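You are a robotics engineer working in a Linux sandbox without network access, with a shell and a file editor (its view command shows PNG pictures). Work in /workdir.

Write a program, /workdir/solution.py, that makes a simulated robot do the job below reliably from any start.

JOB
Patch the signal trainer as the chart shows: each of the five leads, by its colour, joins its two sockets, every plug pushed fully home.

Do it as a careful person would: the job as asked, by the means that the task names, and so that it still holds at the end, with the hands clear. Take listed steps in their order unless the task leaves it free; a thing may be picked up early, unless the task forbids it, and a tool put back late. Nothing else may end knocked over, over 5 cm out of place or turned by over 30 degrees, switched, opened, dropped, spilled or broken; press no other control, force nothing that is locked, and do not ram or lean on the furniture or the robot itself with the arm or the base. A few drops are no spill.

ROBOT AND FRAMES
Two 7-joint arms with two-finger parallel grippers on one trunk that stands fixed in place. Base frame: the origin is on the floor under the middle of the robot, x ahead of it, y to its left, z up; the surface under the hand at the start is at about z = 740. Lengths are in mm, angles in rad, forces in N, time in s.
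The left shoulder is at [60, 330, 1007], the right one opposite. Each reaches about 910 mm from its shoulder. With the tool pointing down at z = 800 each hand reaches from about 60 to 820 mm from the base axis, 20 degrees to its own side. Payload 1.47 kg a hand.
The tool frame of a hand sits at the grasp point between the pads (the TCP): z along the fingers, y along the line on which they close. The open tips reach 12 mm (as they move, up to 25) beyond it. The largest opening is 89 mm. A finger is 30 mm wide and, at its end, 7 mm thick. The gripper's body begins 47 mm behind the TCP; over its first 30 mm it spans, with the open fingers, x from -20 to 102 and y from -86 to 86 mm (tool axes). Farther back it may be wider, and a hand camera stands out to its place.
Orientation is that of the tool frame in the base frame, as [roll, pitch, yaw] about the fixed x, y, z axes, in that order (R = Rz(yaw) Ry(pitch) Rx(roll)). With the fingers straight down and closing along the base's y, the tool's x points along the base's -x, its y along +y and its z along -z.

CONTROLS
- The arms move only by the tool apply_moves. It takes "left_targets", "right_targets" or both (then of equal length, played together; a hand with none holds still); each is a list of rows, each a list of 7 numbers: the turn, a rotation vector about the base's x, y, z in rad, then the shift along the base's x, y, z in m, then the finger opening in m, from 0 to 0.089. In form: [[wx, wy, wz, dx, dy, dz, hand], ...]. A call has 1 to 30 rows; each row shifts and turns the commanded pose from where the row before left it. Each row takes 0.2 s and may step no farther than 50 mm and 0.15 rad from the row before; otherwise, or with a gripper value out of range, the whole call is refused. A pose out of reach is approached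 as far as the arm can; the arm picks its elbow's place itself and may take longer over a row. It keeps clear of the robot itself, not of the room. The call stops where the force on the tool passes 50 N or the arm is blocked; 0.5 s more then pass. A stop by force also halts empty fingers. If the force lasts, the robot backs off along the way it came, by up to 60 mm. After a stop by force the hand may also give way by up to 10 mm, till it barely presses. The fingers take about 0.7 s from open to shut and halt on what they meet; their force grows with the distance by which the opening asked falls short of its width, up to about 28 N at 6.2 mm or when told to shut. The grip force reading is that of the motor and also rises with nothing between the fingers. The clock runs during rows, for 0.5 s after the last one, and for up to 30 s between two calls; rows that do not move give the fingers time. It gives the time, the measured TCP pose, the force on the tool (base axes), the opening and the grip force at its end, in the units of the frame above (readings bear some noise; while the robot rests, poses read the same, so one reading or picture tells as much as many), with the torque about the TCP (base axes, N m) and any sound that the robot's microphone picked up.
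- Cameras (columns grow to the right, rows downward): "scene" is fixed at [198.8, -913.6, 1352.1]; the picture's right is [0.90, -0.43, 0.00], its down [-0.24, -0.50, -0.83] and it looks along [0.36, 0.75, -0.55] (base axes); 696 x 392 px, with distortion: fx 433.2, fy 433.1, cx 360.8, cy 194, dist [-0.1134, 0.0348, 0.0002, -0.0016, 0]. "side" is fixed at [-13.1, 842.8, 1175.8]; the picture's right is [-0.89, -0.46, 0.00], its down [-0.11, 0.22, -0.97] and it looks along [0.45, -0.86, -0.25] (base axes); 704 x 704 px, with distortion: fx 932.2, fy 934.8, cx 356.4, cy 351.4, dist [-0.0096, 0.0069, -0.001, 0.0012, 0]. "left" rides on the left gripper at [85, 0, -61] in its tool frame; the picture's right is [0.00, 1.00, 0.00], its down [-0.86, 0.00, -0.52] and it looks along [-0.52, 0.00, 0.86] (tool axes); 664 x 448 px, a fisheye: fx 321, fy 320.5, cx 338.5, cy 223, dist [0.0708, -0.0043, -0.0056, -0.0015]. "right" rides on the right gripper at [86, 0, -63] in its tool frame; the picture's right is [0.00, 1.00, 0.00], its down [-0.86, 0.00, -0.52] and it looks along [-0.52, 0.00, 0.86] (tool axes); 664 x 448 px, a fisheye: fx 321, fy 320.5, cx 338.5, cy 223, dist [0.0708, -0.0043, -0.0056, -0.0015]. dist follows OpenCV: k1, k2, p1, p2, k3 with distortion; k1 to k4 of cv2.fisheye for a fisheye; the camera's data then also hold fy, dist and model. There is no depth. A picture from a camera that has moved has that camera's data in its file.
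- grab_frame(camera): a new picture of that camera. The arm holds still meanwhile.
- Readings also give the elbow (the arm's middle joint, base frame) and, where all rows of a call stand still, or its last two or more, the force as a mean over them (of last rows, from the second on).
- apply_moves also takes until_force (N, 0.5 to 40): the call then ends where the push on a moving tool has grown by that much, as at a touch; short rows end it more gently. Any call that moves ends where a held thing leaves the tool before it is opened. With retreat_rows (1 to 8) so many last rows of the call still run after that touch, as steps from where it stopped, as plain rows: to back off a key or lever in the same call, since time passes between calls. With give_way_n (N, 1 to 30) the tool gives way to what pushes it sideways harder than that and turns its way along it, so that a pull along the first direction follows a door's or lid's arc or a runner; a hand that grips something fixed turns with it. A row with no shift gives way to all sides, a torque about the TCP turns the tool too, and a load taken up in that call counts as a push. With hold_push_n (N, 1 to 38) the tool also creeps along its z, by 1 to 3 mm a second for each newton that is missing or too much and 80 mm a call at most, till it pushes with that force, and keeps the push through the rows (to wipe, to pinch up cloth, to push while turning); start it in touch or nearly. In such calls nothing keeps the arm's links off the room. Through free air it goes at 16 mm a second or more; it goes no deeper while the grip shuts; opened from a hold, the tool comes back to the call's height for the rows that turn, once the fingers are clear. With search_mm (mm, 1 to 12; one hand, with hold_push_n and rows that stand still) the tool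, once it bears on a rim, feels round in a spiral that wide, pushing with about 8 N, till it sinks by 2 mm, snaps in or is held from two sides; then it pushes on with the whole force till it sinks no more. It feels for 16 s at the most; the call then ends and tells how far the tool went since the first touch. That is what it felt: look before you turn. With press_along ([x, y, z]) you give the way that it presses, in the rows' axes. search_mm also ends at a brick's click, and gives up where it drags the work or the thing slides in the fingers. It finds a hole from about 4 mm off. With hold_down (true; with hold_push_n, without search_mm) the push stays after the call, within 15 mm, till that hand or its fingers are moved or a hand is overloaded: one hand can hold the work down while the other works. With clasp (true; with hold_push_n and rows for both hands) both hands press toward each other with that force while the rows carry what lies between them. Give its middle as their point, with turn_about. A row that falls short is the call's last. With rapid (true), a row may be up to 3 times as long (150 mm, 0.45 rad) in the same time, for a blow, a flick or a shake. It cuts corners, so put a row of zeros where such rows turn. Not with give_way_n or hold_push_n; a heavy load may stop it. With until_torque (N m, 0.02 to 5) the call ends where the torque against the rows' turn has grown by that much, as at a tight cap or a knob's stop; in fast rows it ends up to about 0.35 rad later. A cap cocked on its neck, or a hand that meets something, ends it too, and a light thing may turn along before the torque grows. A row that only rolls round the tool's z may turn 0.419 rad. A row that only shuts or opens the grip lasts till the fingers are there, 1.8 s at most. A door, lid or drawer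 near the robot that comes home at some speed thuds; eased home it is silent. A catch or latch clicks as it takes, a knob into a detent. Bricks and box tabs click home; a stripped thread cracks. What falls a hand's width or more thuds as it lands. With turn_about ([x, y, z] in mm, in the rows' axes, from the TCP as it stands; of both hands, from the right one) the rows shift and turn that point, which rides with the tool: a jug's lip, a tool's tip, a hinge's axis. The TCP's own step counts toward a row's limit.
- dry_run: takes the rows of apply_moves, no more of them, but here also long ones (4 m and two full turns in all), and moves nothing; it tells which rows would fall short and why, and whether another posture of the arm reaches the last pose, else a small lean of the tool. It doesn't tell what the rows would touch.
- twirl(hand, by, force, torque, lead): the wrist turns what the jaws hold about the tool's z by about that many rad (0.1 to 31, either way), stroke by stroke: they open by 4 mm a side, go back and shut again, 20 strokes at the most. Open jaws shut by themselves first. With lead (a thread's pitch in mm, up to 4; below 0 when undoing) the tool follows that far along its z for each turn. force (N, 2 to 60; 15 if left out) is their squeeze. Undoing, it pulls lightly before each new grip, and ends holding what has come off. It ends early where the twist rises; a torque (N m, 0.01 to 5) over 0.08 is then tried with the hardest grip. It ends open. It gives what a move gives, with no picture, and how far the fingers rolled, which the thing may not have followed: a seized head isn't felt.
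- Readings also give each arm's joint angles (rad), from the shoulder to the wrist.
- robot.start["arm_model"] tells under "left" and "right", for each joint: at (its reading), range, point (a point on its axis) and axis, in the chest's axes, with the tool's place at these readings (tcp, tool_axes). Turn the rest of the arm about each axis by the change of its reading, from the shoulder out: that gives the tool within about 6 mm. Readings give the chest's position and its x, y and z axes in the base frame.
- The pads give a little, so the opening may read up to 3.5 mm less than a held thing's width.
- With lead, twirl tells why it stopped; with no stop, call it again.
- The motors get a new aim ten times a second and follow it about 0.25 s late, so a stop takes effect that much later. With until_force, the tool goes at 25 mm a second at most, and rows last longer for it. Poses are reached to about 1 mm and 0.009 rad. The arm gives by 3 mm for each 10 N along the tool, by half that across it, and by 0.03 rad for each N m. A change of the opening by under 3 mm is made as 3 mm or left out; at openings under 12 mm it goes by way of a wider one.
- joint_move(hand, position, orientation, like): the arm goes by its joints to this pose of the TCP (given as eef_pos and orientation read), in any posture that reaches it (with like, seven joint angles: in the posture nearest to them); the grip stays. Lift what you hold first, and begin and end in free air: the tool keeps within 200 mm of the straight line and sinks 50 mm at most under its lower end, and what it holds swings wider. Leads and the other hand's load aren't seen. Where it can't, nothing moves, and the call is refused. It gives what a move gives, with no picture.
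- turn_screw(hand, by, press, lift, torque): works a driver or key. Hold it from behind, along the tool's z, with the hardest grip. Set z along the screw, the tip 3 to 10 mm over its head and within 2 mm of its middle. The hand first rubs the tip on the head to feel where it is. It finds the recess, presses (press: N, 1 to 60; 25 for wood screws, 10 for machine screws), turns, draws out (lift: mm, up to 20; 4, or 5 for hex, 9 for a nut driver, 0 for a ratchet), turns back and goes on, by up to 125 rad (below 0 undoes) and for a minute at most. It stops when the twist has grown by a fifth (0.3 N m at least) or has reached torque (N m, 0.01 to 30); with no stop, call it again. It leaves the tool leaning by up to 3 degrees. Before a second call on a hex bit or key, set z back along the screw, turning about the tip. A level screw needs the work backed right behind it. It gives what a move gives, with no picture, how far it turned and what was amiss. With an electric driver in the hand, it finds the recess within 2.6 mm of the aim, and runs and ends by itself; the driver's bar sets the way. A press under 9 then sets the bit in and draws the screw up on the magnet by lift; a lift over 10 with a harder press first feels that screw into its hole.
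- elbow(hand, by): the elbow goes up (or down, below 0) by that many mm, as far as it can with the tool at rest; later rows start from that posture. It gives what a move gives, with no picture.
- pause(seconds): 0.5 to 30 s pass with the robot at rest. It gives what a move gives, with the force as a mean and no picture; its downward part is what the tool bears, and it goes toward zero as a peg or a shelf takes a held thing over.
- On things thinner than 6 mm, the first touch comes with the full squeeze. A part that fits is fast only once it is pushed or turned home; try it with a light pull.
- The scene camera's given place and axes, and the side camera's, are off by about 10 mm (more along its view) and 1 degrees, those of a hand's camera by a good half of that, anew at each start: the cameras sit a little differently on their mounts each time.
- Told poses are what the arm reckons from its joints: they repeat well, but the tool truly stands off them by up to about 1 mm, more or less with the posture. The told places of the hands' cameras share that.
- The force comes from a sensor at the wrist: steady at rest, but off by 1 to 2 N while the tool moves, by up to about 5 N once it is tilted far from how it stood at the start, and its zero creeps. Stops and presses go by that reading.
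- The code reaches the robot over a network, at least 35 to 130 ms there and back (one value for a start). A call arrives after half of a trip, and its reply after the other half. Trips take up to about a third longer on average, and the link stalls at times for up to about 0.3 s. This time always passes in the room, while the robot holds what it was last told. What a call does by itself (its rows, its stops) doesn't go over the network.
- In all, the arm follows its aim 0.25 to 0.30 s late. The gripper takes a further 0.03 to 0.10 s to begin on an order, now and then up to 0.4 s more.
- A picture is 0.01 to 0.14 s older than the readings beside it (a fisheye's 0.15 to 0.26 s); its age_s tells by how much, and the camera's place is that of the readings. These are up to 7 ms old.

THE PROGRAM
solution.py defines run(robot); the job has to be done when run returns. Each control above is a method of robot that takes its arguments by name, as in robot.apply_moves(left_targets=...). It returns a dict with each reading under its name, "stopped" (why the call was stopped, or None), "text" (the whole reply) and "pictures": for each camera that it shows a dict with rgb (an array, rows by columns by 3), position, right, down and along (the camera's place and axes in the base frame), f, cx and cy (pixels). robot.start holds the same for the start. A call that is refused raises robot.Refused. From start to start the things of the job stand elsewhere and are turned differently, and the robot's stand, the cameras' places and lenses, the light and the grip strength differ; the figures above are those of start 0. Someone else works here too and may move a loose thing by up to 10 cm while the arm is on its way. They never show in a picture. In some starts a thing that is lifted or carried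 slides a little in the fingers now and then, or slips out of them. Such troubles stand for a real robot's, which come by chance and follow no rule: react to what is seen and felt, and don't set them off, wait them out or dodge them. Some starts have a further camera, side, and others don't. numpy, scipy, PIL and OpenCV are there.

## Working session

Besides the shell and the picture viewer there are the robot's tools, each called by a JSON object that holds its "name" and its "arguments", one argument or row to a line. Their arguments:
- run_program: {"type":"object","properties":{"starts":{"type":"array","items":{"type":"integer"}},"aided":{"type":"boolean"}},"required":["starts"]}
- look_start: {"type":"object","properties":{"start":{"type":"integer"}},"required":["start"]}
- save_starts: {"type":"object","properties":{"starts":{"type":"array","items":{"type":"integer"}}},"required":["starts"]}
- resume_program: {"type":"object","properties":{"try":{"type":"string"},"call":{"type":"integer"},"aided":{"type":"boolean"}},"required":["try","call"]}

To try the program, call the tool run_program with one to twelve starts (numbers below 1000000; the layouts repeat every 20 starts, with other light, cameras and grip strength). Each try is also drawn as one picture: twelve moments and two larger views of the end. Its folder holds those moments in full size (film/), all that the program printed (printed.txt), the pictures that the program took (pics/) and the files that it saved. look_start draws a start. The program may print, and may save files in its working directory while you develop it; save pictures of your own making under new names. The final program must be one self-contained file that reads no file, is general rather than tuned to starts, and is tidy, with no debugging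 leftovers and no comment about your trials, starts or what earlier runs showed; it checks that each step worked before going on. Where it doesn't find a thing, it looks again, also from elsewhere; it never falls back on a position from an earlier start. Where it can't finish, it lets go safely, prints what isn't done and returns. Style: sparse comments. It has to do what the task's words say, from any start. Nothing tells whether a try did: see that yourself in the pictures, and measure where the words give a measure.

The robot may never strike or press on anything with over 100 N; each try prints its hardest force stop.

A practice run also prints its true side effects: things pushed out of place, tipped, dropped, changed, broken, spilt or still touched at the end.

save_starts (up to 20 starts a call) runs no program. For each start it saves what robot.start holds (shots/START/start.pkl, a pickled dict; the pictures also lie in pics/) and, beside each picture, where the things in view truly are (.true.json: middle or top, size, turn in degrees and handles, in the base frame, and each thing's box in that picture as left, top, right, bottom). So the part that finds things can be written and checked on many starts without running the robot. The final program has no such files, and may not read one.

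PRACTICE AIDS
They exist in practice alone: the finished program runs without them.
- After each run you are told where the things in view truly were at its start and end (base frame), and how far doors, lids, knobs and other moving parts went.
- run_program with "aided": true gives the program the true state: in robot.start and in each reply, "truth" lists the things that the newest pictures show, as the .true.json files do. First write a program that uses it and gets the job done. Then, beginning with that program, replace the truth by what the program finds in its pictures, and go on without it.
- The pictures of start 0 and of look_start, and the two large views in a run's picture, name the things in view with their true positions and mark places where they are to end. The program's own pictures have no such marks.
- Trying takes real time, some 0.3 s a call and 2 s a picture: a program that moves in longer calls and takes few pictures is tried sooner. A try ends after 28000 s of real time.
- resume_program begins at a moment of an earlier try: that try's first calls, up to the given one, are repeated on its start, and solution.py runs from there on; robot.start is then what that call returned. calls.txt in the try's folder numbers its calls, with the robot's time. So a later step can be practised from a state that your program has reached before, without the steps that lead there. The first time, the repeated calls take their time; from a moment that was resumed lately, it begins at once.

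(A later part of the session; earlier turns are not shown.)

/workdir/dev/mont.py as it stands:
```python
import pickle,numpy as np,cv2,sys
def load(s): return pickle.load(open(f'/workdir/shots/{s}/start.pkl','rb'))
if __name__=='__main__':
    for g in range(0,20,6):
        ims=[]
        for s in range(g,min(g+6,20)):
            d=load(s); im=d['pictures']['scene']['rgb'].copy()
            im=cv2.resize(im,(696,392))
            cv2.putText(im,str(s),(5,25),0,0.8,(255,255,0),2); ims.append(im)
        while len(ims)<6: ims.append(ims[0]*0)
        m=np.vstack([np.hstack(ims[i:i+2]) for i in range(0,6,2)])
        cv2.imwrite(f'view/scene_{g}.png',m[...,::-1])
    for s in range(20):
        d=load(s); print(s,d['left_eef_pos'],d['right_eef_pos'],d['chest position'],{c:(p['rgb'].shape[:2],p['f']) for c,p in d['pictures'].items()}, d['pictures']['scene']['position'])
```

View /workdir/view/scene_0.png

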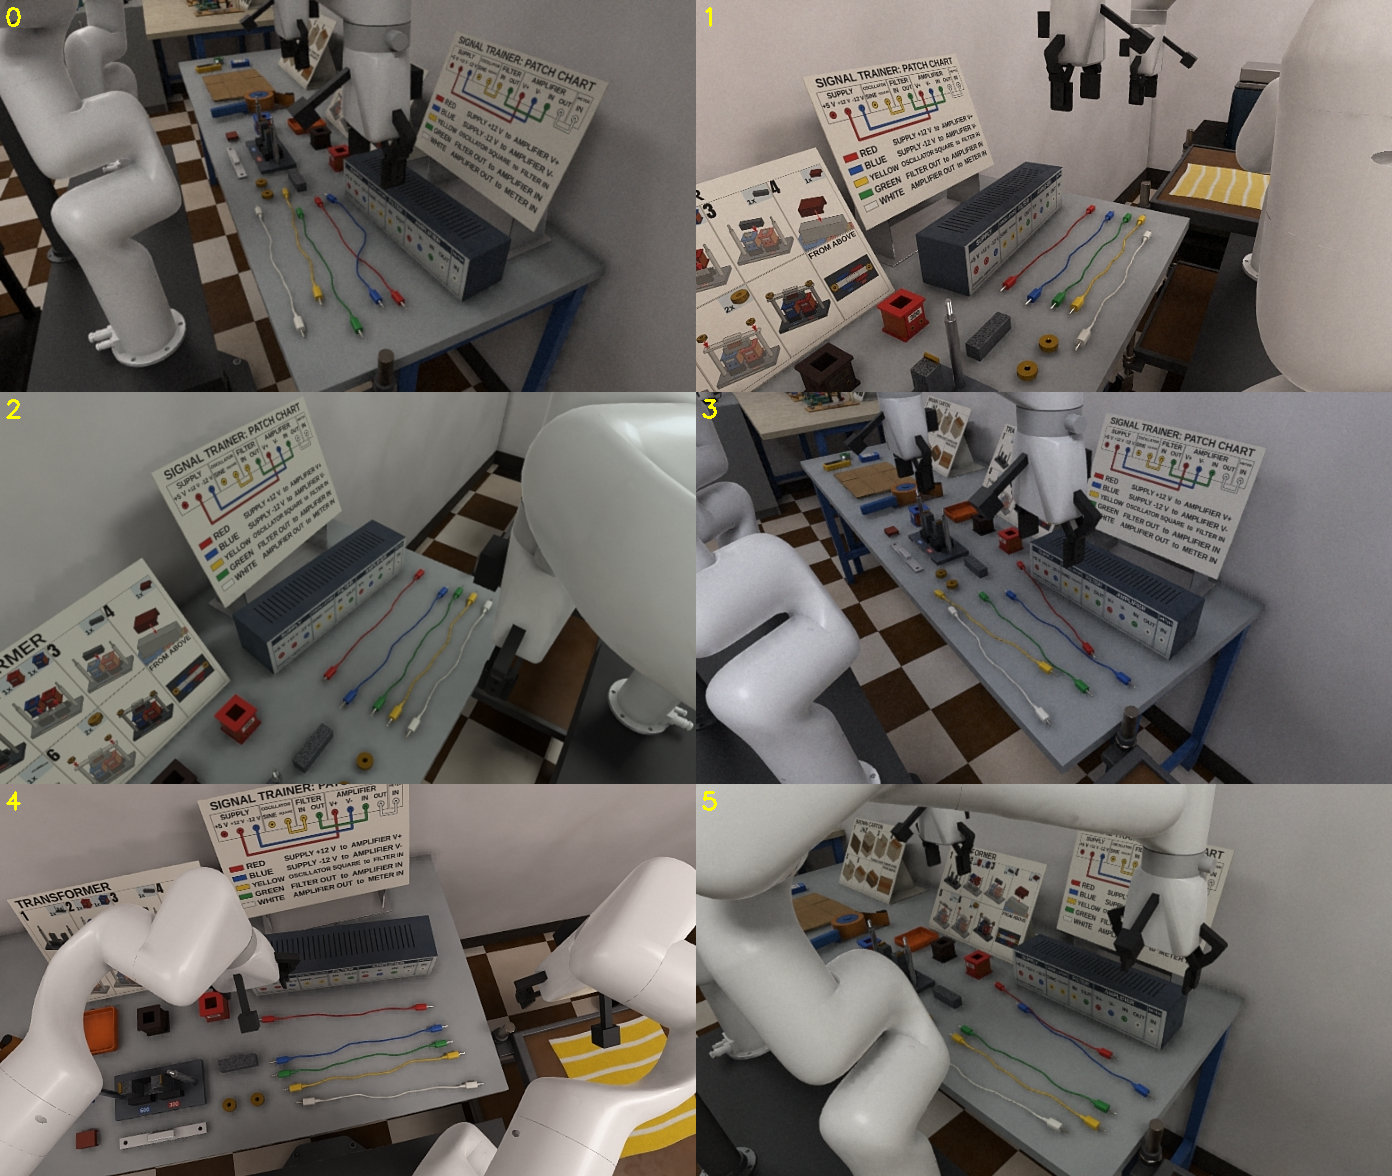

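View /workdir/view/scene_6.png

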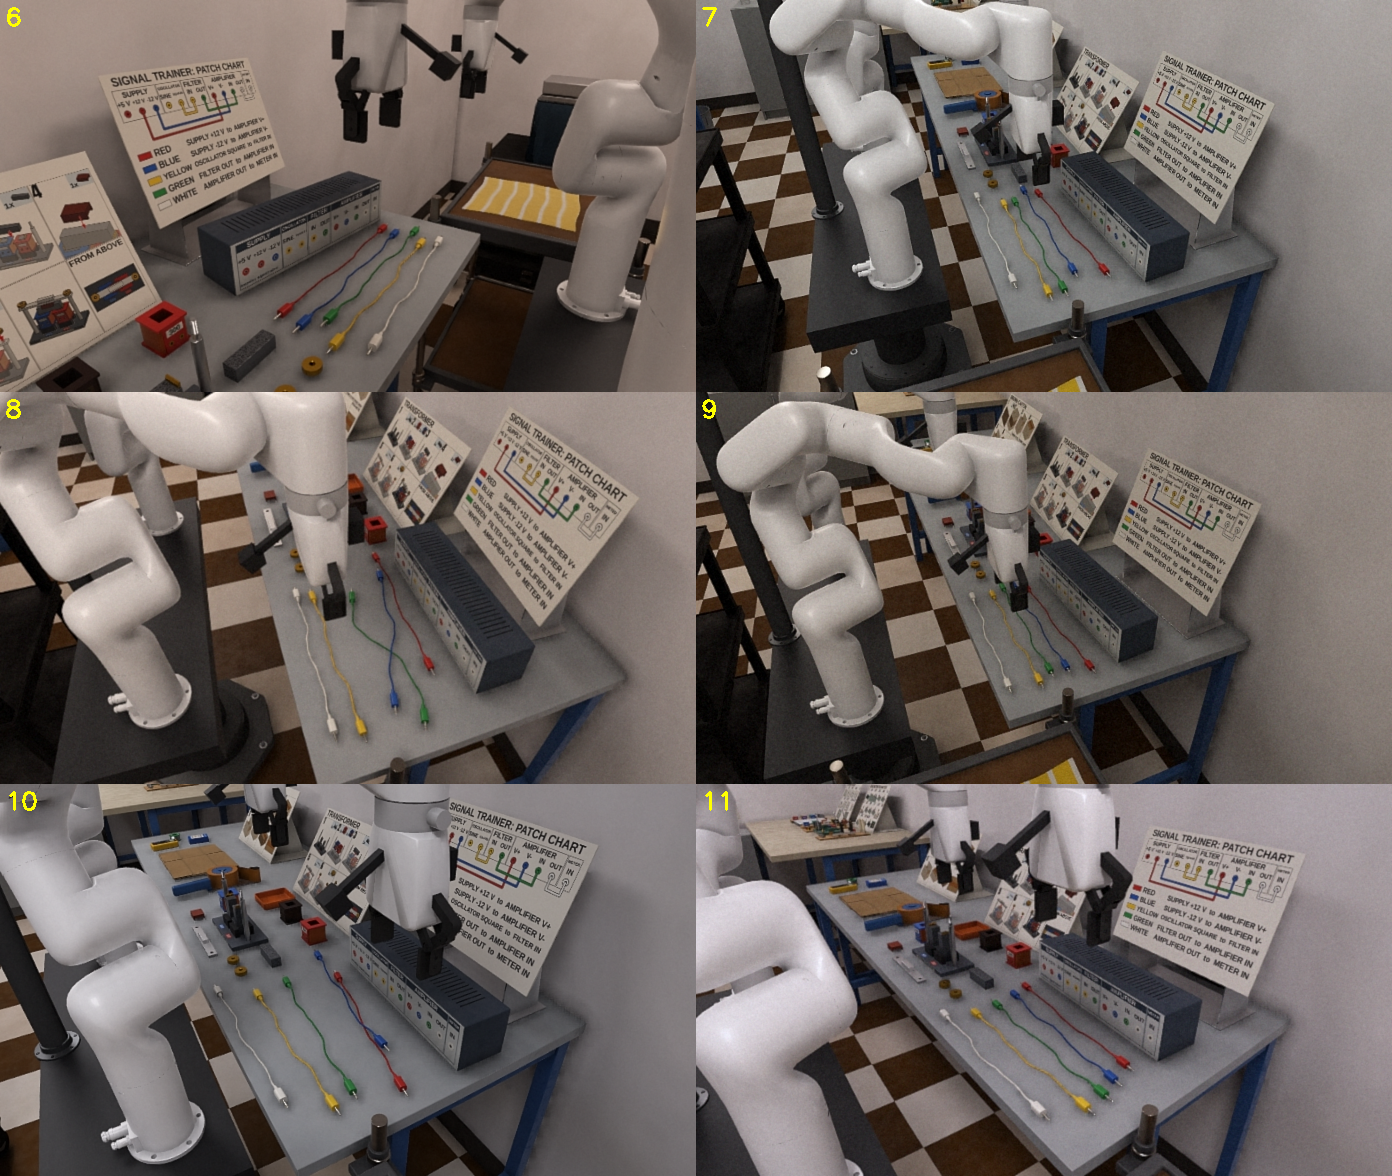

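View /workdir/view/scene_12.png

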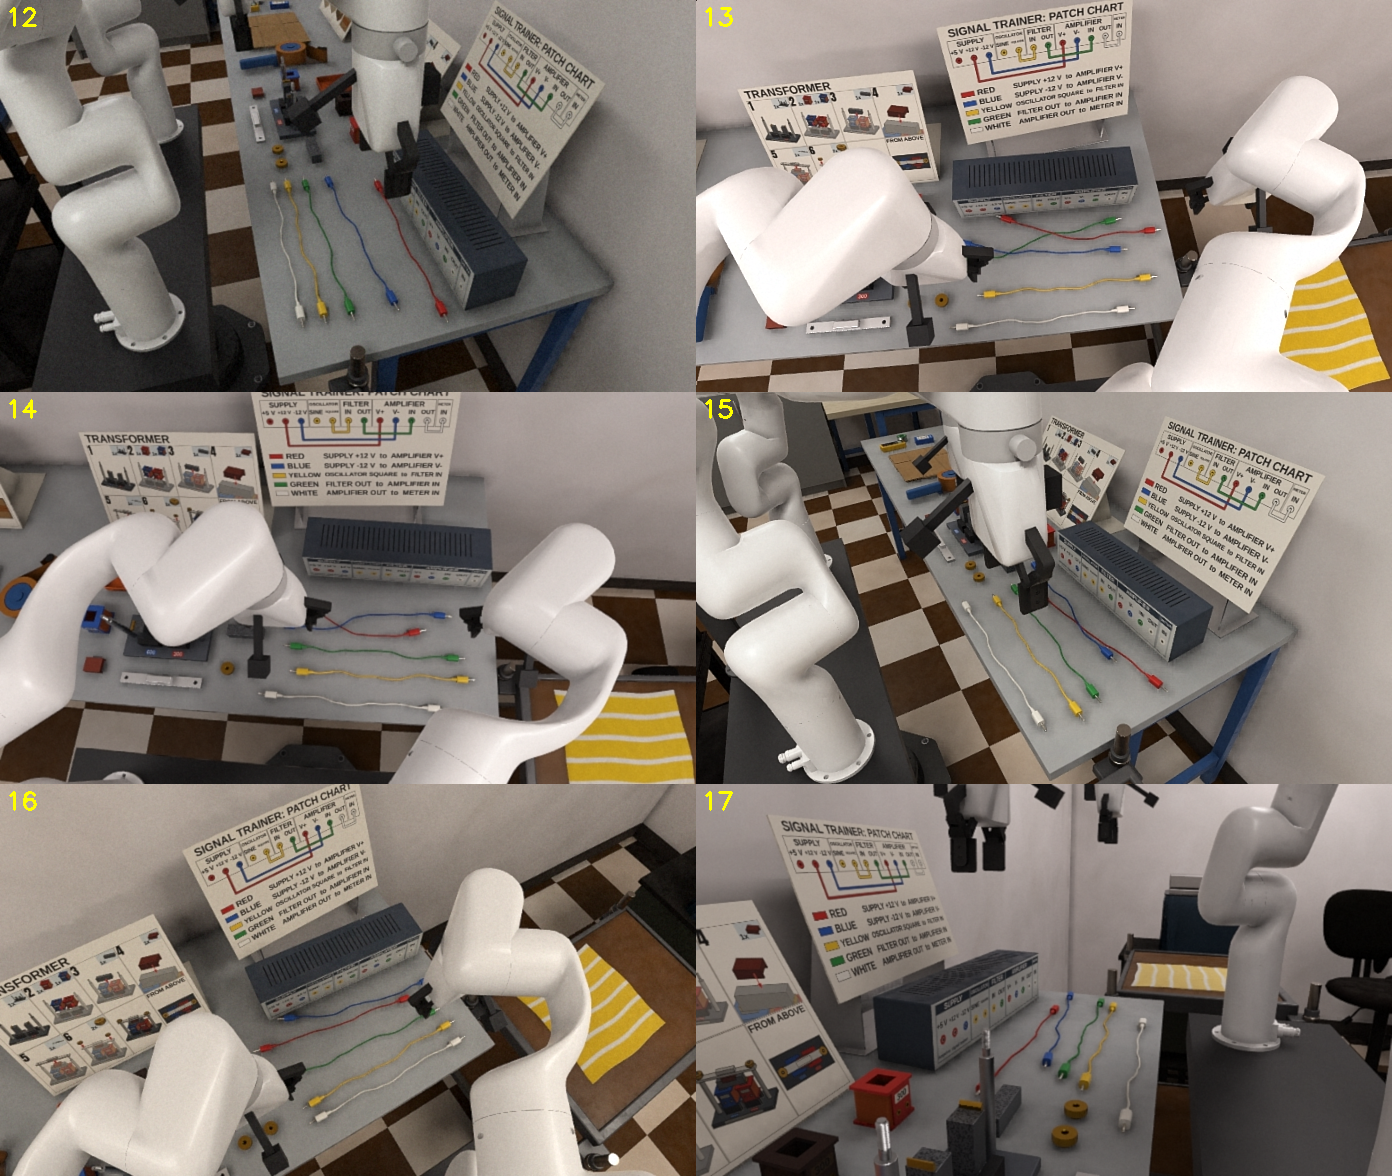

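```bash
cd /workdir; cat > dev/truth.py <<'E'
import json,glob
def truth(s):
    T={}
    for f in glob.glob(f'/workdir/shots/{s}/pics/*.true.json'):
        for t in json.load(open(f))['things']:
            T[(t['name'],tuple(t['centre']))]=t
    return list(T.values())
if __name__=='__main__':
    for s in range(20):
        print('---',s)
        L=truth(s)
        for col in 'red blue green yellow white'.split():
            P=[t for t in L if t['name']==col+' patch plug']
            P.sort(key=lambda t:-t['centre'][1])
            print(' ',col.ljust(7),[ (t['centre'],t['tilt']) for t in P])
        print('  other',[(t['name'],t['centre'],t.get('yaw')) for t in L if 'patch' not in t['name']])
E
python3 dev/truth.py
```

```text
--- 0
  red     [([478.0, -64.0, 747.0], 90), ([499.0, -438.0, 747.0], 90)]
  blue    [([512.0, -63.0, 747.0], 90), ([463.0, -417.0, 747.0], 90)]
  green   [([420.0, -89.0, 747.0], 90), ([401.0, -464.0, 747.0], 90)]
  yellow  [([415.0, 11.0, 747.0], 90), ([366.0, -362.0, 747.0], 90)]
  white   [([330.0, -43.0, 747.0], 90), ([310.0, -419.0, 747.0], 90)]
  other [('iron yoke', [459.0, 50.0, 753.0], -90.0)]
--- 1
  red     [([515.0, -40.0, 747.0], 90), ([508.0, -416.0, 747.0], 90)]
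  blue    [([453.0, -28.0, 747.0], 90), ([452.0, -404.0, 747.0], 90)]
  green   [([408.0, -38.0, 747.0], 90), ([408.0, -414.0, 747.0], 90)]
  yellow  [([373.0, -42.0, 747.0], 90), ([373.0, -418.0, 747.0], 90)]
  white   [([327.0, 31.0, 747.0], 90), ([337.0, -345.0, 747.0], 90)]
  other [('brass thumb nut', [369.0, 68.0, 747.0], -90.0)]
--- 2
  red     [([632.0, -47.0, 747.0], 90), ([622.0, -423.0, 747.0], 90)]
  blue    [([567.0, -23.0, 747.0], 90), ([542.0, -398.0, 747.0], 90)]
  green   [([510.0, -42.0, 747.0], 90), ([510.0, -418.0, 747.0], 90)]
  yellow  [([473.0, -42.0, 747.0], 90), ([473.0, -418.0, 747.0], 90)]
  white   [([431.0, -39.0, 747.0], 90), ([432.0, -415.0, 747.0], 90)]
  other [('brass thumb nut', [469.0, 68.0, 747.0], -90.0)]
--- 3
  red     [([665.0, 36.0, 747.0], 90), ([584.0, -331.0, 747.0], 90)]
  blue    [([564.0, -63.0, 747.0], 90), ([582.0, -439.0, 747.0], 90)]
  green   [([508.0, -24.0, 747.0], 90), ([504.0, -400.0, 747.0], 90)]
  yellow  [([424.0, 54.0, 747.0], 90), ([480.0, -317.0, 747.0], 90)]
  white   [([419.0, -30.0, 747.0], 90), ([403.0, -406.0, 747.0], 90)]
  other [('brass thumb nut', [469.0, 68.0, 747.0], -90.0)]
--- 4
  red     [([503.0, 22.0, 747.0], 90), ([454.0, -351.0, 747.0], 90)]
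  blue    [([397.0, 2.0, 747.0], 90), ([395.0, -373.0, 747.0], 90)]
  green   [([365.0, 2.0, 747.0], 90), ([357.0, -373.0, 747.0], 90)]
  yellow  [([328.0, -18.0, 747.0], 90), ([324.0, -394.0, 747.0], 90)]
  white   [([292.0, -43.0, 747.0], 90), ([248.0, -416.0, 747.0], 90)]
  other [('iron yoke', [409.0, 100.0, 753.0], -90.0)]
--- 5
  red     [([583.0, 38.0, 747.0], 90), ([541.0, -335.0, 747.0], 90)]
  blue    [([553.0, -78.0, 747.0], 90), ([497.0, -450.0, 747.0], 90)]
  green   [([405.0, -35.0, 747.0], 90), ([416.0, -410.0, 747.0], 90)]
  yellow  [([373.0, -42.0, 747.0], 90), ([373.0, -418.0, 747.0], 90)]
  white   [([300.0, 7.0, 747.0], 90), ([328.0, -368.0, 747.0], 90)]
  other [('iron yoke', [459.0, 100.0, 753.0], -90.0)]
--- 6
  red     [([537.0, -15.0, 747.0], 90), ([533.0, -391.0, 747.0], 90)]
  blue    [([490.0, -6.0, 747.0], 90), ([497.0, -382.0, 747.0], 90)]
  green   [([460.0, -42.0, 747.0], 90), ([460.0, -418.0, 747.0], 90)]
  yellow  [([417.0, 6.0, 747.0], 90), ([425.0, -370.0, 747.0], 90)]
  white   [([364.0, -24.0, 747.0], 90), ([393.0, -398.0, 747.0], 90)]
  other [('brass thumb nut', [419.0, 68.0, 747.0], -90.0)]
--- 7
  red     [([481.0, -121.0, 747.0], 90), ([520.0, -495.0, 747.0], 90)]
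  blue    [([446.0, -91.0, 747.0], 90), ([452.0, -467.0, 747.0], 90)]
  green   [([405.0, -140.0, 747.0], 90), ([409.0, -516.0, 747.0], 90)]
  yellow  [([373.0, -142.0, 747.0], 90), ([373.0, -518.0, 747.0], 90)]
  white   [([310.0, -80.0, 747.0], 90), ([310.0, -456.0, 747.0], 90)]
  other [('iron yoke', [459.0, 0.0, 753.0], -90.0)]
--- 8
  red     [([622.0, -51.0, 747.0], 90), ([604.0, -426.0, 747.0], 90)]
  blue    [([607.0, -124.0, 747.0], 90), ([503.0, -483.0, 747.0], 90)]
  green   [([515.0, -176.0, 747.0], 90), ([544.0, -534.0, 747.0], 90)]
  yellow  [([423.0, -142.0, 747.0], 90), ([423.0, -518.0, 747.0], 90)]
  white   [([387.0, -122.0, 747.0], 90), ([373.0, -497.0, 747.0], 90)]
  other [('iron yoke', [509.0, 0.0, 753.0], -90.0)]
--- 9
  red     [([579.0, -47.0, 747.0], 90), ([605.0, -422.0, 747.0], 90)]
  blue    [([546.0, -22.0, 747.0], 90), ([551.0, -398.0, 747.0], 90)]
  green   [([512.0, -17.0, 747.0], 90), ([509.0, -393.0, 747.0], 90)]
  yellow  [([473.0, -42.0, 747.0], 90), ([473.0, -418.0, 747.0], 90)]
  white   [([416.0, -29.0, 747.0], 90), ([400.0, -404.0, 747.0], 90)]
  other [('brass thumb nut', [469.0, 68.0, 747.0], -90.0)]
--- 10
  red     [([516.0, -71.0, 747.0], 90), ([448.0, -441.0, 747.0], 90)]
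  blue    [([519.0, 46.0, 747.0], 90), ([479.0, -327.0, 748.0], 89)]
  green   [([401.0, -27.0, 747.0], 90), ([367.0, -402.0, 747.0], 90)]
  yellow  [([323.0, -42.0, 747.0], 90), ([323.0, -418.0, 747.0], 90)]
  white   [([246.0, 18.0, 747.0], 90), ([253.0, -358.0, 747.0], 90)]
  other [('brass thumb nut', [319.0, 68.0, 747.0], -90.0)]
--- 11
  red     [([633.0, 2.0, 747.0], 90), ([604.0, -373.0, 747.0], 90)]
  blue    [([586.0, -16.0, 747.0], 90), ([555.0, -390.0, 747.0], 90)]
  green   [([526.0, -33.0, 747.0], 90), ([513.0, -409.0, 747.0], 90)]
  yellow  [([467.0, -38.0, 747.0], 90), ([467.0, -414.0, 747.0], 90)]
  white   [([406.0, -1.0, 747.0], 90), ([400.0, -377.0, 747.0], 90)]
  other [('brass thumb nut', [469.0, 68.0, 747.0], -90.0)]
--- 12
  red     [([580.0, -80.0, 747.0], 90), ([581.0, -456.0, 747.0], 90)]
  blue    [([468.0, -32.0, 747.0], 90), ([501.0, -406.0, 747.0], 90)]
  green   [([412.0, -28.0, 747.0], 90), ([419.0, -404.0, 747.0], 90)]
  yellow  [([369.0, -20.0, 747.0], 90), ([369.0, -396.0, 747.0], 90)]
  white   [([335.0, -16.0, 747.0], 90), ([328.0, -392.0, 747.0], 90)]
  other [('brass thumb nut', [369.0, 68.0, 747.0], -90.0)]
--- 13
  red     [([561.0, -92.0, 747.0], 90), ([491.0, -454.0, 747.0], 90)]
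  blue    [([506.0, 12.0, 747.0], 90), ([451.0, -359.0, 747.0], 90)]
  green   [([468.0, 9.0, 747.0], 90), ([528.0, -359.0, 747.0], 90)]
  yellow  [([373.0, -42.0, 747.0], 90), ([373.0, -418.0, 747.0], 90)]
  white   [([304.0, 24.0, 747.0], 90), ([305.0, -352.0, 747.0], 90)]
  other [('brass thumb nut', [369.0, 68.0, 747.0], -90.0)]
--- 14
  red     [([525.0, 57.0, 747.0], 90), ([482.0, -305.0, 747.0], 90)]
  blue    [([482.0, 1.0, 747.0], 90), ([527.0, -367.0, 747.0], 90)]
  green   [([433.0, -21.0, 747.0], 90), ([423.0, -396.0, 747.0], 90)]
  yellow  [([373.0, -42.0, 747.0], 90), ([373.0, -418.0, 747.0], 90)]
  white   [([316.0, 24.0, 747.0], 90), ([305.0, -351.0, 747.0], 90)]
  other [('brass thumb nut', [369.0, 68.0, 747.0], -90.0)]
--- 15
  red     [([586.0, -125.0, 747.0], 90), ([646.0, -496.0, 747.0], 90)]
  blue    [([624.0, -8.0, 747.0], 90), ([607.0, -381.0, 747.0], 90)]
  green   [([532.0, -74.0, 747.0], 90), ([523.0, -450.0, 747.0], 90)]
  yellow  [([473.0, -92.0, 747.0], 90), ([473.0, -468.0, 747.0], 90)]
  white   [([398.0, -75.0, 747.0], 90), ([401.0, -451.0, 747.0], 90)]
  other [('brass thumb nut', [469.0, 18.0, 747.0], -90.0)]
--- 16
  red     [([598.0, -99.0, 747.0], 90), ([538.0, -470.0, 747.0], 90)]
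  blue    [([641.0, -184.0, 747.0], 90), ([555.0, -548.0, 747.0], 90)]
  green   [([500.0, -130.0, 747.0], 90), ([471.0, -505.0, 747.0], 90)]
  yellow  [([423.0, -142.0, 747.0], 90), ([423.0, -518.0, 747.0], 90)]
  white   [([385.0, -139.0, 747.0], 90), ([375.0, -515.0, 747.0], 90)]
  other [('brass thumb nut', [419.0, -32.0, 747.0], -90.0)]
--- 17
  red     [([459.0, -11.0, 747.0], 90), ([448.0, -387.0, 747.0], 90)]
  blue    [([396.0, -127.0, 747.0], 90), ([439.0, -501.0, 747.0], 90)]
  green   [([360.0, -92.0, 747.0], 90), ([360.0, -468.0, 747.0], 90)]
  yellow  [([323.0, -67.0, 747.0], 90), ([328.0, -443.0, 747.0], 90)]
  white   [([254.0, 24.0, 747.0], 90), ([257.0, -352.0, 747.0], 90)]
  other [('iron yoke', [409.0, 50.0, 753.0], -90.0)]
--- 18
  red     [([507.0, -76.0, 747.0], 90), ([499.0, -452.0, 747.0], 90)]
  blue    [([528.0, 18.0, 747.0], 90), ([563.0, -356.0, 747.0], 90)]
  green   [([416.0, -39.0, 747.0], 90), ([430.0, -414.0, 747.0], 90)]
  yellow  [([450.0, -15.0, 747.0], 90), ([465.0, -391.0, 747.0], 90)]
  white   [([326.0, -35.0, 747.0], 90), ([315.0, -411.0, 747.0], 90)]
  other [('brass thumb nut', [369.0, 68.0, 747.0], -90.0)]
--- 19
  red     [([516.0, 66.0, 747.0], 90), ([505.0, -310.0, 747.0], 90)]
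  blue    [([525.0, -77.0, 747.0], 90), ([516.0, -453.0, 747.0], 90)]
  green   [([430.0, -33.0, 747.0], 90), ([427.0, -409.0, 747.0], 90)]
  yellow  [([373.0, -42.0, 747.0], 90), ([373.0, -418.0, 747.0], 90)]
  white   [([306.0, -26.0, 747.0], 90), ([334.0, -401.0, 747.0], 90)]
  other [('brass thumb nut', [369.0, 68.0, 747.0], -90.0)]
```

{"name": "look_start", "arguments": {
  "start": 13
}}

```text
time_s: 0.0
left_eef_pos: [319.2, -27.1, 1141.4]
left_orientation: [-3.141, 0.0, 3.141]
left_wrist_force: [0.0, 0.0, 0.0]
left_ft_torque: [0.0, 0.0, 0.0]
left_grip_width: 88.8
left_grasp_force: 0.1
left_joint angles: [0.826, -0.094, 0.108, 1.646, 0.01, 1.59, -2.208]
left_elbow: [72.0, 307.9, 1303.8]
right_eef_pos: [410.3, -491.7, 1081.6]
right_orientation: [-3.142, 0.0, 3.141]
right_wrist_force: [0.0, 0.0, 0.0]
right_ft_torque: [0.0, 0.0, 0.0]
right_grip_width: 88.8
right_grasp_force: 0.1
right_joint angles: [-1.162, -0.391, 0.59, 2.025, 0.215, 1.45, 2.506]
right_elbow: [57.9, -252.9, 1293.9]
chest position: [-0.0, 0.3, 1006.9]
chest axes: [[1.0, 0.0, 0.0], [0.0, 1.0, 0.0], [0.0, 0.0, 1.0]]
pictures: runs/002_start13/pics/000_scene.png, runs/002_start13/pics/000_right.png, runs/002_start13/pics/000_left.png, runs/002_start13/pics/000_side.png
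```

```bash
cd /workdir; python3 - <<'E'
import sys; sys.path.insert(0,'dev')
from mont import *
for cam in ['left','right','side']:
    for g in (0,10):
        ims=[]
        for s in range(g,g+10):
            d=load(s); im=d['pictures'][cam]['rgb'].copy()
            im=cv2.resize(im,(498,336),interpolation=cv2.INTER_AREA)
            cv2.putText(im,str(s),(5,25),0,0.8,(255,255,0),2); ims.append(im)
        while len(ims)<12: ims.append(ims[0]*0)
        m=np.vstack([np.hstack(ims[i:i+3]) for i in range(0,12,3)])
        cv2.imwrite(f'view/{cam}_{g}.png',m[...,::-1])
E
```

```text
(no output)
```

View /workdir/view/right_0.png

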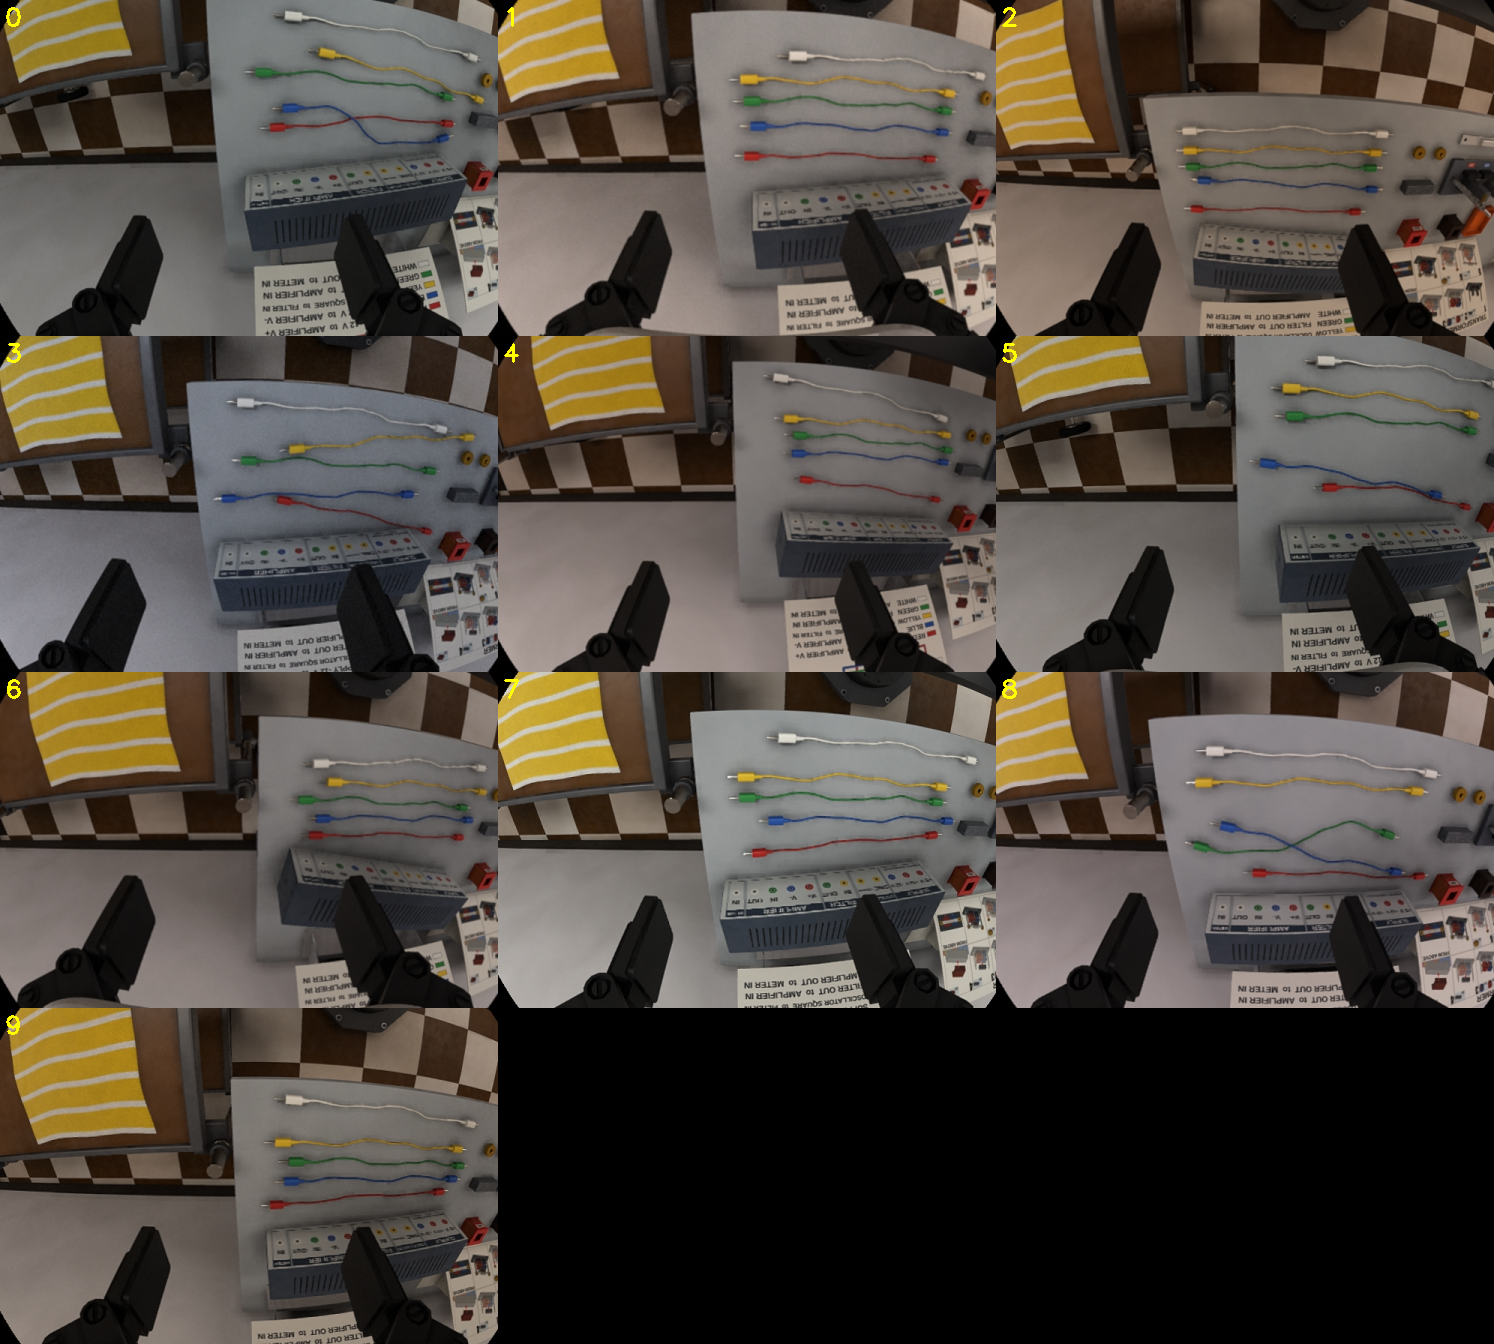

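```bash
cd /workdir; cat > dev/geo.py <<'E'
import numpy as np, cv2, json, pickle
from scipy.spatial.transform import Rotation as Rot
def project(c, P):
    P=np.atleast_2d(P)-np.array(c['position'])
    X=np.stack([P@np.array(c[k]) for k in ('right','down','along')],-1)
    d=c['dist']
    if c['model']=='fisheye':
        r=np.hypot(X[...,0],X[...,1]); th=np.arctan2(r,X[...,2]); t2=th*th
        s=th*(1+t2*(d[0]+t2*(d[1]+t2*(d[2]+t2*d[3]))))/np.maximum(r,1e-9)
        x,y=X[...,0]*s,X[...,1]*s
    else:
        x,y=X[...,0]/X[...,2],X[...,1]/X[...,2]; r2=x*x+y*y; k=1+r2*(d[0]+r2*(d[1]+r2*d[4]))
        x,y=x*k+2*d[2]*x*y+d[3]*(r2+2*x*x), y*k+d[2]*(r2+2*y*y)+2*d[3]*x*y
    return np.stack([c['cx']+c['f']*x,c['cy']+c['fy']*y],-1)
def ray(c,uv):
    uv=np.atleast_2d(np.array(uv,float)); K=np.array([[c['f'],0,c['cx']],[0,c['fy'],c['cy']],[0,0,1.]])
    if c['model']=='fisheye': p=cv2.fisheye.undistortPoints(uv[None],K,np.array(c['dist'],float))[0]
    else: p=cv2.undistortPoints(uv[:,None],K,np.array(c['dist'],float))[:,0]
    v=p[:,:1]*np.array(c['right'])+p[:,1:]*np.array(c['down'])+np.array(c['along'])
    return v/np.linalg.norm(v,axis=1,keepdims=True)
def onz(c,uv,z):
    v=ray(c,uv); p=np.array(c['position']); return p+v*((z-p[2])/v[:,2])[:,None]
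def tri(obs):
    A=np.zeros((3,3));b=np.zeros(3)
    for c,uv in obs:
        v=ray(c,uv)[0]; M=np.eye(3)-np.outer(v,v); A+=M;b+=M@np.array(c['position'])
    return np.linalg.solve(A,b)
def loadpic(p):
    c=json.load(open(p[:-4]+'.json')); c['rgb']=cv2.imread(p)[...,::-1].copy(); return c
E
python3 - <<'E'
import sys; sys.path.insert(0,'dev')
from geo import *
from mont import load
d=load(0); c=d['pictures']['right']; l=d['pictures']['left']
print(onz(c,[(333,231),(598,212)],740)); print(onz(l,[(68,205),(305,181)],740))
print(tri([(c,(326,279)),(l,(46,243))]), tri([(c,(620,229)),(l,(304,211))]))
E
```

```text
[[ 595.89059665 -490.16104718  740.        ]
 [ 558.78116226  -26.12964285  740.        ]]
[[ 591.43177867 -504.73187446  740.        ]
 [ 559.94575545  -60.42513668  740.        ]]
[ 616.88106808 -498.40185158  825.25968187] [551.2389741  -52.92705553 825.17931568]
```

```bash
cd /workdir; cat > solution.py <<'E'
import numpy as np, cv2, pickle, os
from scipy.spatial.transform import Rotation as Rot

def pose(yaw=0, tilt=0):
    return Rot.from_euler('z', yaw, degrees=True)*Rot.from_euler('y', -tilt, degrees=True)*Rot.from_matrix(np.diag([-1.,1,-1]))

def run(robot):
    print(os.getcwd())
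    st=robot.start; h='right'
    S=dict(p=np.array(st[h+'_eef_pos']),R=Rot.from_euler('xyz',st[h+'_orientation']),g=0.089)
    log=[]
    def go(p,R,g=None,**kw):
        p=np.array(p,float); g=S['g'] if g is None else g
        w=(R*S['R'].inv()).as_rotvec(); d=p-S['p']
        n=int(max(1,np.ceil(np.linalg.norm(d)/40),np.ceil(np.linalg.norm(w)/0.14)))
        rows=[list(w/n)+list(d/n/1000)+[g]]*n+[[0]*6+[g]]*2
        r=robot.apply_moves(right_targets=rows,**kw)
        S.update(p=p,R=R,g=g); print(r['text']); print(list(r['pictures']))
        return r
    def snap(r,cams=('right',)):
        for c in cams:
            q=robot.grab_frame(camera=c); log.append((r,q))
    r=go([430,-280,1000],pose(0)); snap(r); print(log[0][1].keys(), log[0][1]['text'])
    r=go([480,-280,880],pose(0,20)); snap(r)
    r=go([480,-150,830],pose(0,20)); snap(r)
    r=go([490,-280,830],pose(0,20)); snap(r)
    r=go([510,-400,830],pose(0,20)); snap(r)
    r=go([510,-400,800],pose(0,0),0.014); snap(r,('right','scene','side'))
    r=go([490,-280,800],pose(0,0),0.03); snap(r,('right','scene','side'))
    r=go([490,-150,800],pose(0,0),0.0); snap(r,('right','scene','side'))
    r=go([420,-420,850],pose(-90,0),0.03); snap(r,('right','scene','side'))
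    r=go([420,-90,850],pose(0,0),0.03); snap(r)
    r=go([420,-90,850],pose(90,0),0.03); snap(r,('right','scene','side'))
    pickle.dump(log,open('log.pkl','wb'))
E
```

```text
(no output)
```

```bash
cd /workdir; python3 - <<'E'
s=open('solution.py').read()
s=s.replace("""    r=go([430,-280,1000]""","""    robot.apply_moves(left_targets=[[0,0,0,-0.005,0.04,0.005,0.089]]*10)
    r=go([430,-280,1000]""")
open('solution.py','w').write(s)
E
```

```text
(no output)
```

{"name": "run_program", "arguments": {
  "starts": [0]
}}

```text
start 0: the program ran to its end; ended at 27 s after 33 calls; force stops 0; side effects: none; picture: runs/003_start0/film.png
truly, at the start (base frame, mm): red patch lead middle [484.0, -251.0, 743.0]; red patch plug middle [478.0, -64.0, 747.0], turned -32.0 degrees; red patch plug middle [499.0, -438.0, 747.0], turned -147.0 degrees; blue patch lead middle [503.0, -242.0, 744.0]; blue patch plug middle [512.0, -63.0, 747.0], turned -151.0 degrees; blue patch plug middle [463.0, -417.0, 747.0], turned -122.0 degrees; yellow patch lead middle [390.0, -175.0, 743.0]; yellow patch plug middle [415.0, 11.0, 747.0], turned 4.0 degrees; yellow patch plug middle [366.0, -362.0, 747.0], turned 155.0 degrees; green patch lead middle [408.0, -276.0, 743.0]; green patch plug middle [420.0, -89.0, 747.0], turned 138.0 degrees; green patch plug middle [401.0, -464.0, 747.0], turned 33.0 degrees; white patch lead middle [321.0, -231.0, 743.0]; white patch plug middle [330.0, -43.0, 747.0], turned 2.0 degrees; white patch plug middle [310.0, -419.0, 747.0], turned 171.0 degrees; iron yoke middle [459.0, 50.0, 753.0], turned -90.0 degrees
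truly, at the end (base frame, mm): red patch lead middle [484.0, -251.0, 743.0]; red patch plug middle [478.0, -64.0, 747.0], turned -32.0 degrees; red patch plug middle [499.0, -438.0, 747.0], turned -147.0 degrees; blue patch lead middle [503.0, -242.0, 744.0]; blue patch plug middle [512.0, -63.0, 747.0], turned -151.0 degrees; blue patch plug middle [463.0, -417.0, 747.0], turned -122.0 degrees; yellow patch lead middle [390.0, -175.0, 743.0]; yellow patch plug middle [415.0, 11.0, 747.0], turned 4.0 degrees; yellow patch plug middle [366.0, -362.0, 747.0], turned 155.0 degrees; green patch lead middle [408.0, -276.0, 743.0]; green patch plug middle [420.0, -89.0, 747.0], turned 138.0 degrees; green patch plug middle [401.0, -464.0, 747.0], turned 33.0 degrees; white patch lead middle [321.0, -231.0, 743.0]; white patch plug middle [330.0, -43.0, 747.0], turned 2.0 degrees; white patch plug middle [310.0, -419.0, 747.0], turned 171.0 degrees; iron yoke middle [459.0, 50.0, 753.0], turned -90.0 degrees
: [-0.02, 0.01, 0.01]
left_grip_width: 88.8
left_grasp_force: 0.0
left_joint angles: [0.586, -0.454, -0.531, 1.881, -0.225, 1.656, -3.061]
left_elbow: [1.0, 400.8, 1289.9]
right_eef_pos: [459.4, -270.4, 823.2]
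right_orientation: [-3.14, 0.004, 2.442]
right_wrist_force: [0.4, 0.2, -0.3]
right_ft_torque: [-0.04, 0.06, 0.0]
right_grip_width: 30.0
right_grasp_force: 0.1
right_joint angles: [-1.592, -1.731, 1.337, 2.342, 1.522, 1.847, 3.06]
right_elbow: [116.9, -40.0, 972.0]
right hand out of reach, approached as far as the arm can: row 6 (row 6: joint 7 at its end (1 is at the shoulder); short by 15.0 mm and 0.087 rad)
right joints allow a turn about the tool's z of: [0.0, -6.109]
chest position: [-0.1, -0.1, 1007.0]
chest axes: [[1.0, 0.0, 0.0], [0.0, 1.0, 0.0], [0.0, 0.0, 1.0]]
[]
time_s: 23.6
left_eef_pos: [412.2, 385.1, 1147.9]
left_orientation: [3.141, 0.0, -3.141]
left_wrist_force: [0.2, 0.3, 0.1]
left_mean force: [0.25, 0.2, 0.11]
left_ft_torque: [-0.04, 0.03, 0.01]
left_grip_width: 88.8
left_grasp_force: 0.0
left_joint angles: [0.586, -0.454, -0.531, 1.881, -0.225, 1.658, -3.061]
left_elbow: [1.0, 400.8, 1289.9]
right_eef_pos: [459.5, 59.0, 822.8]
right_orientation: [-3.14, -0.002, -2.271]
right_wrist_force: [0.1, 0.0, -0.3]
right_mean force: [0.19, 0.39, -0.29]
right_ft_torque: [-0.01, 0.0, -0.01]
right_grip_width: 30.0
right_grasp_force: 0.1
right_joint angles: [-1.368, -1.628, 1.368, 1.745, 1.59, 1.778, 2.306]
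right_elbow: [51.0, -33.1, 1001.0]
right joints allow a turn about the tool's z of: [0.698, -5.411]
chest position: [-0.1, -0.1, 1007.0]
chest axes: [[1.0, 0.0, 0.0], [0.0, 1.0, 0.0], [0.0, 0.0, 1.0]]
[]
time_s: 27.1
left_eef_pos: [412.2, 385.1, 1147.9]
left_orientation: [3.141, 0.0, -3.141]
left_wrist_force: [0.3, 0.3, 0.2]
left_mean force: [0.32, 0.21, 0.18]
left_ft_torque: [-0.04, 0.05, 0.01]
left_grip_width: 88.8
left_grasp_force: 0.0
left_joint angles: [0.586, -0.454, -0.531, 1.881, -0.225, 1.658, -3.061]
left_elbow: [1.0, 400.8, 1289.9]
right_eef_pos: [459.2, 59.1, 822.0]
right_orientation: [-3.14, -0.002, -0.705]
right_wrist_force: [-0.1, 0.1, -0.1]
right_mean force: [0.08, 0.05, -0.08]
right_ft_torque: [-0.02, -0.02, 0.0]
right_grip_width: 30.0
right_grasp_force: 0.1
right_joint angles: [-1.365, -1.641, 1.363, 1.752, 1.602, 1.785, 0.74]
right_elbow: [51.0, -32.9, 997.9]
right joints allow a turn about the tool's z of: [2.269, -3.84]
chest position: [-0.1, -0.1, 1007.0]
chest axes: [[1.0, 0.0, 0.0], [0.0, 1.0, 0.0], [0.0, 0.0, 1.0]]
[]
```

```bash
cd /workdir/runs/003_start0; ls . pics film; cat calls.txt | cut -c1-200; grep -v '^left\|^chest' printed.txt | head -120
```

```text
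.:
calls.txt
film
film.png
log.pkl
pics
printed.txt
solution.py

film:
00_0s.png
01_7s.png
02_12s.png
03_12s.png
04_14s.png
05_16s.png
06_18s.png
07_20s.png
08_27s.png
09_27s.png
10_27s.png
11_27s.png

pics:
000_left.json
000_left.png
000_right.json
000_right.png
000_scene.json
000_scene.png
000_side.json
000_side.png
003_right.json
003_right.png
006_right.json
006_right.png
008_right.json
008_right.png
010_right.json
010_right.png
013_right.json
013_right.png
015_right.json
015_right.png
016_scene.json
016_scene.png
017_side.json
017_side.png
019_right.json
019_right.png
020_scene.json
020_scene.png
021_side.json
021_side.png
023_right.json
023_right.png
024_scene.json
024_scene.png
025_side.json
025_side.png
027_right.json
027_right.png
028_scene.json
028_scene.png
029_side.json
029_side.png
031_right.json
031_right.png
034_right.json
034_right.png
035_scene.json
035_scene.png
036_side.json
036_side.png
1 2.6 s apply_moves
2 4.8 s apply_moves
3 4.9 s grab_frame
4 6.7 s apply_moves
5 6.7 s grab_frame
6 8.5 s apply_moves
7 8.6 s grab_frame
8 10.4 s apply_moves
9 10.4 s grab_frame
10 12.2 s apply_moves
11 12.3 s grab_frame
12 13.9 s apply_moves
13 13.9 s grab_frame
14 14.0 s grab_frame
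15 14.1 s grab_frame
16 15.9 s apply_moves
17 15.9 s grab_frame
18 16.0 s grab_frame
19 16.1 s grab_frame
20 17.9 s apply_moves
21 18.0 s grab_frame
22 18.1 s grab_frame
23 18.1 s grab_frame
24 20.0 s apply_moves
25 20.0 s grab_frame
26 20.1 s grab_frame
27 20.2 s grab_frame
28 23.6 s apply_moves
29 23.7 s grab_frame
30 27.1 s apply_moves
31 27.1 s grab_frame
32 27.2 s grab_frame
33 27.3 s grab_frame
/workdir/runs/003_start0
time_s: 4.8
right_eef_pos: [430.4, -279.5, 1000.3]
right_orientation: [3.142, 0.0, -3.142]
right_wrist_force: [0.0, 0.0, 0.2]
right_mean force: [0.13, 0.43, -0.06]
right_ft_torque: [0.0, 0.0, 0.0]
right_grip_width: 88.8
right_grasp_force: 0.1
right_joint angles: [-0.932, -0.59, 0.878, 2.265, 0.459, 1.307, 2.868]
right_elbow: [11.9, -197.8, 1269.1]
right joints allow a turn about the tool's z of: [0.873, -6.283]
[]
dict_keys(['stopped', 'text', 'taken', 'pictures']) taken
time_s: 6.7
right_eef_pos: [480.3, -280.1, 879.9]
right_orientation: [-3.14, 0.347, -3.138]
right_wrist_force: [0.0, 0.2, -0.1]
right_mean force: [0.37, 0.17, -0.27]
right_ft_torque: [-0.04, -0.02, -0.02]
right_grip_width: 88.8
right_grasp_force: 0.0
right_joint angles: [-0.934, -0.415, 1.138, 2.618, 0.724, 0.452, 2.754]
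right_elbow: [39.9, -222.9, 1284.0]
right joints allow a turn about the tool's z of: [0.524, -6.283]
[]
time_s: 8.5
right_eef_pos: [480.1, -149.4, 830.0]
right_orientation: [-3.138, 0.347, -3.138]
right_wrist_force: [-0.1, 0.4, 0.1]
right_mean force: [-0.05, 0.79, -0.04]
right_ft_torque: [-0.06, -0.03, -0.04]
right_grip_width: 88.8
right_grasp_force: 0.0
right_joint angles: [-1.187, -0.616, 1.731, 2.468, 1.035, 0.461, 2.887]
right_elbow: [42.1, -147.1, 1241.1]
right joints allow a turn about the tool's z of: [0.349, -6.283]
[]
time_s: 10.4
right_eef_pos: [490.6, -280.3, 830.2]
right_orientation: [-3.14, 0.347, -3.14]
right_wrist_force: [0.1, 0.4, -0.3]
right_mean force: [0.16, 0.02, -0.19]
right_ft_torque: [-0.07, 0.01, -0.02]
right_grip_width: 88.8
right_grasp_force: 0.0
right_joint angles: [-1.374, -0.431, 1.634, 2.573, 1.052, 0.365, 2.513]
right_elbow: [86.9, -197.0, 1272.0]
right joints allow a turn about the tool's z of: [0.698, -6.283]
[]
time_s: 12.2
right_eef_pos: [510.3, -400.2, 829.7]
right_orientation: [-3.14, 0.347, -3.14]
right_wrist_force: [0.0, 0.7, -0.1]
right_mean force: [0.18, 0.22, -0.29]
right_ft_torque: [-0.11, -0.02, -0.04]
right_grip_width: 88.8
right_grasp_force: 0.1
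right_joint angles: [-1.876, -0.314, 1.799, 2.501, 1.007, 0.367, 2.211]
right_elbow: [139.1, -247.8, 1282.0]
right joints allow a turn about the tool's z of: [1.047, -5.76]
[]
time_s: 13.9
right_eef_pos: [510.3, -400.1, 799.9]
right_orientation: [3.141, 0.0, -3.14]
right_wrist_force: [0.1, 0.0, 0.1]
right_mean force: [0.12, 0.16, -0.1]
right_ft_torque: [-0.02, 0.0, 0.0]
right_grip_width: 14.1
right_grasp_force: 0.0
right_joint angles: [-2.124, -0.613, 1.937, 2.239, 0.808, 0.838, 2.416]
right_elbow: [197.9, -199.2, 1236.1]
right joints allow a turn about the tool's z of: [0.873, -5.934]
[]
time_s: 15.9
right_eef_pos: [490.4, -280.0, 799.9]
right_orientation: [3.141, 0.002, -3.14]
right_wrist_force: [0.2, 0.1, 0.3]
right_mean force: [0.05, 0.33, 0.17]
right_ft_torque: [-0.02, 0.02, 0.0]
right_grip_width: 30.0
right_grasp_force: 0.2
right_joint angles: [-1.765, -0.571, 1.874, 2.325, 0.798, 0.803, 2.684]
right_elbow: [142.0, -172.0, 1245.0]
right joints allow a turn about the tool's z of: [0.524, -6.283]
[]
time_s: 17.9
right_eef_pos: [490.6, -149.6, 800.2]
right_orientation: [3.14, 0.002, -3.14]
right_wrist_force: [-0.1, 0.0, 0.2]
right_mean force: [0.09, 0.4, 0.11]
right_ft_torque: [-0.01, -0.02, 0.0]
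right_grip_width: 0.0
right_grasp_force: 22.5
right_joint angles: [-1.602, -0.649, 1.95, 2.196, 0.829, 0.866, 2.957]
right_elbow: [115.0, -139.2, 1229.0]
right joints allow a turn about the tool's z of: [0.175, -6.283]
[]
time_s: 20.0
right_eef_pos: [459.4, -270.4, 823.2]
right_orientation: [-3.14, 0.004, 2.442]
right_wrist_force: [0.4, 0.2, -0.3]
right_ft_torque: [-0.04, 0.06, 0.0]
right_grip_width: 30.0
right_grasp_force: 0.1
right_joint angles: [-1.592, -1.731, 1.337, 2.342, 1.522, 1.847, 3.06]
right_elbow: [116.9, -40.0, 972.0]
right hand out of reach, approached as far as the arm can: row 6 (row 6: joint 7 at its end (1 is at the shoulder); short by 15.0 mm and 0.087 rad)
right joints allow a turn about the tool's z of: [0.0, -6.109]
[]
time_s: 23.6
right_eef_pos: [459.5, 59.0, 822.8]
right_orientation: [-3.14, -0.002, -2.271]
right_wrist_force: [0.1, 0.0, -0.3]
right_mean force: [0.19, 0.39, -0.29]
right_ft_torque: [-0.01, 0.0, -0.01]
right_grip_width: 30.0
right_grasp_force: 0.1
right_joint angles: [-1.368, -1.628, 1.368, 1.745, 1.59, 1.778, 2.306]
right_elbow: [51.0, -33.1, 1001.0]
```

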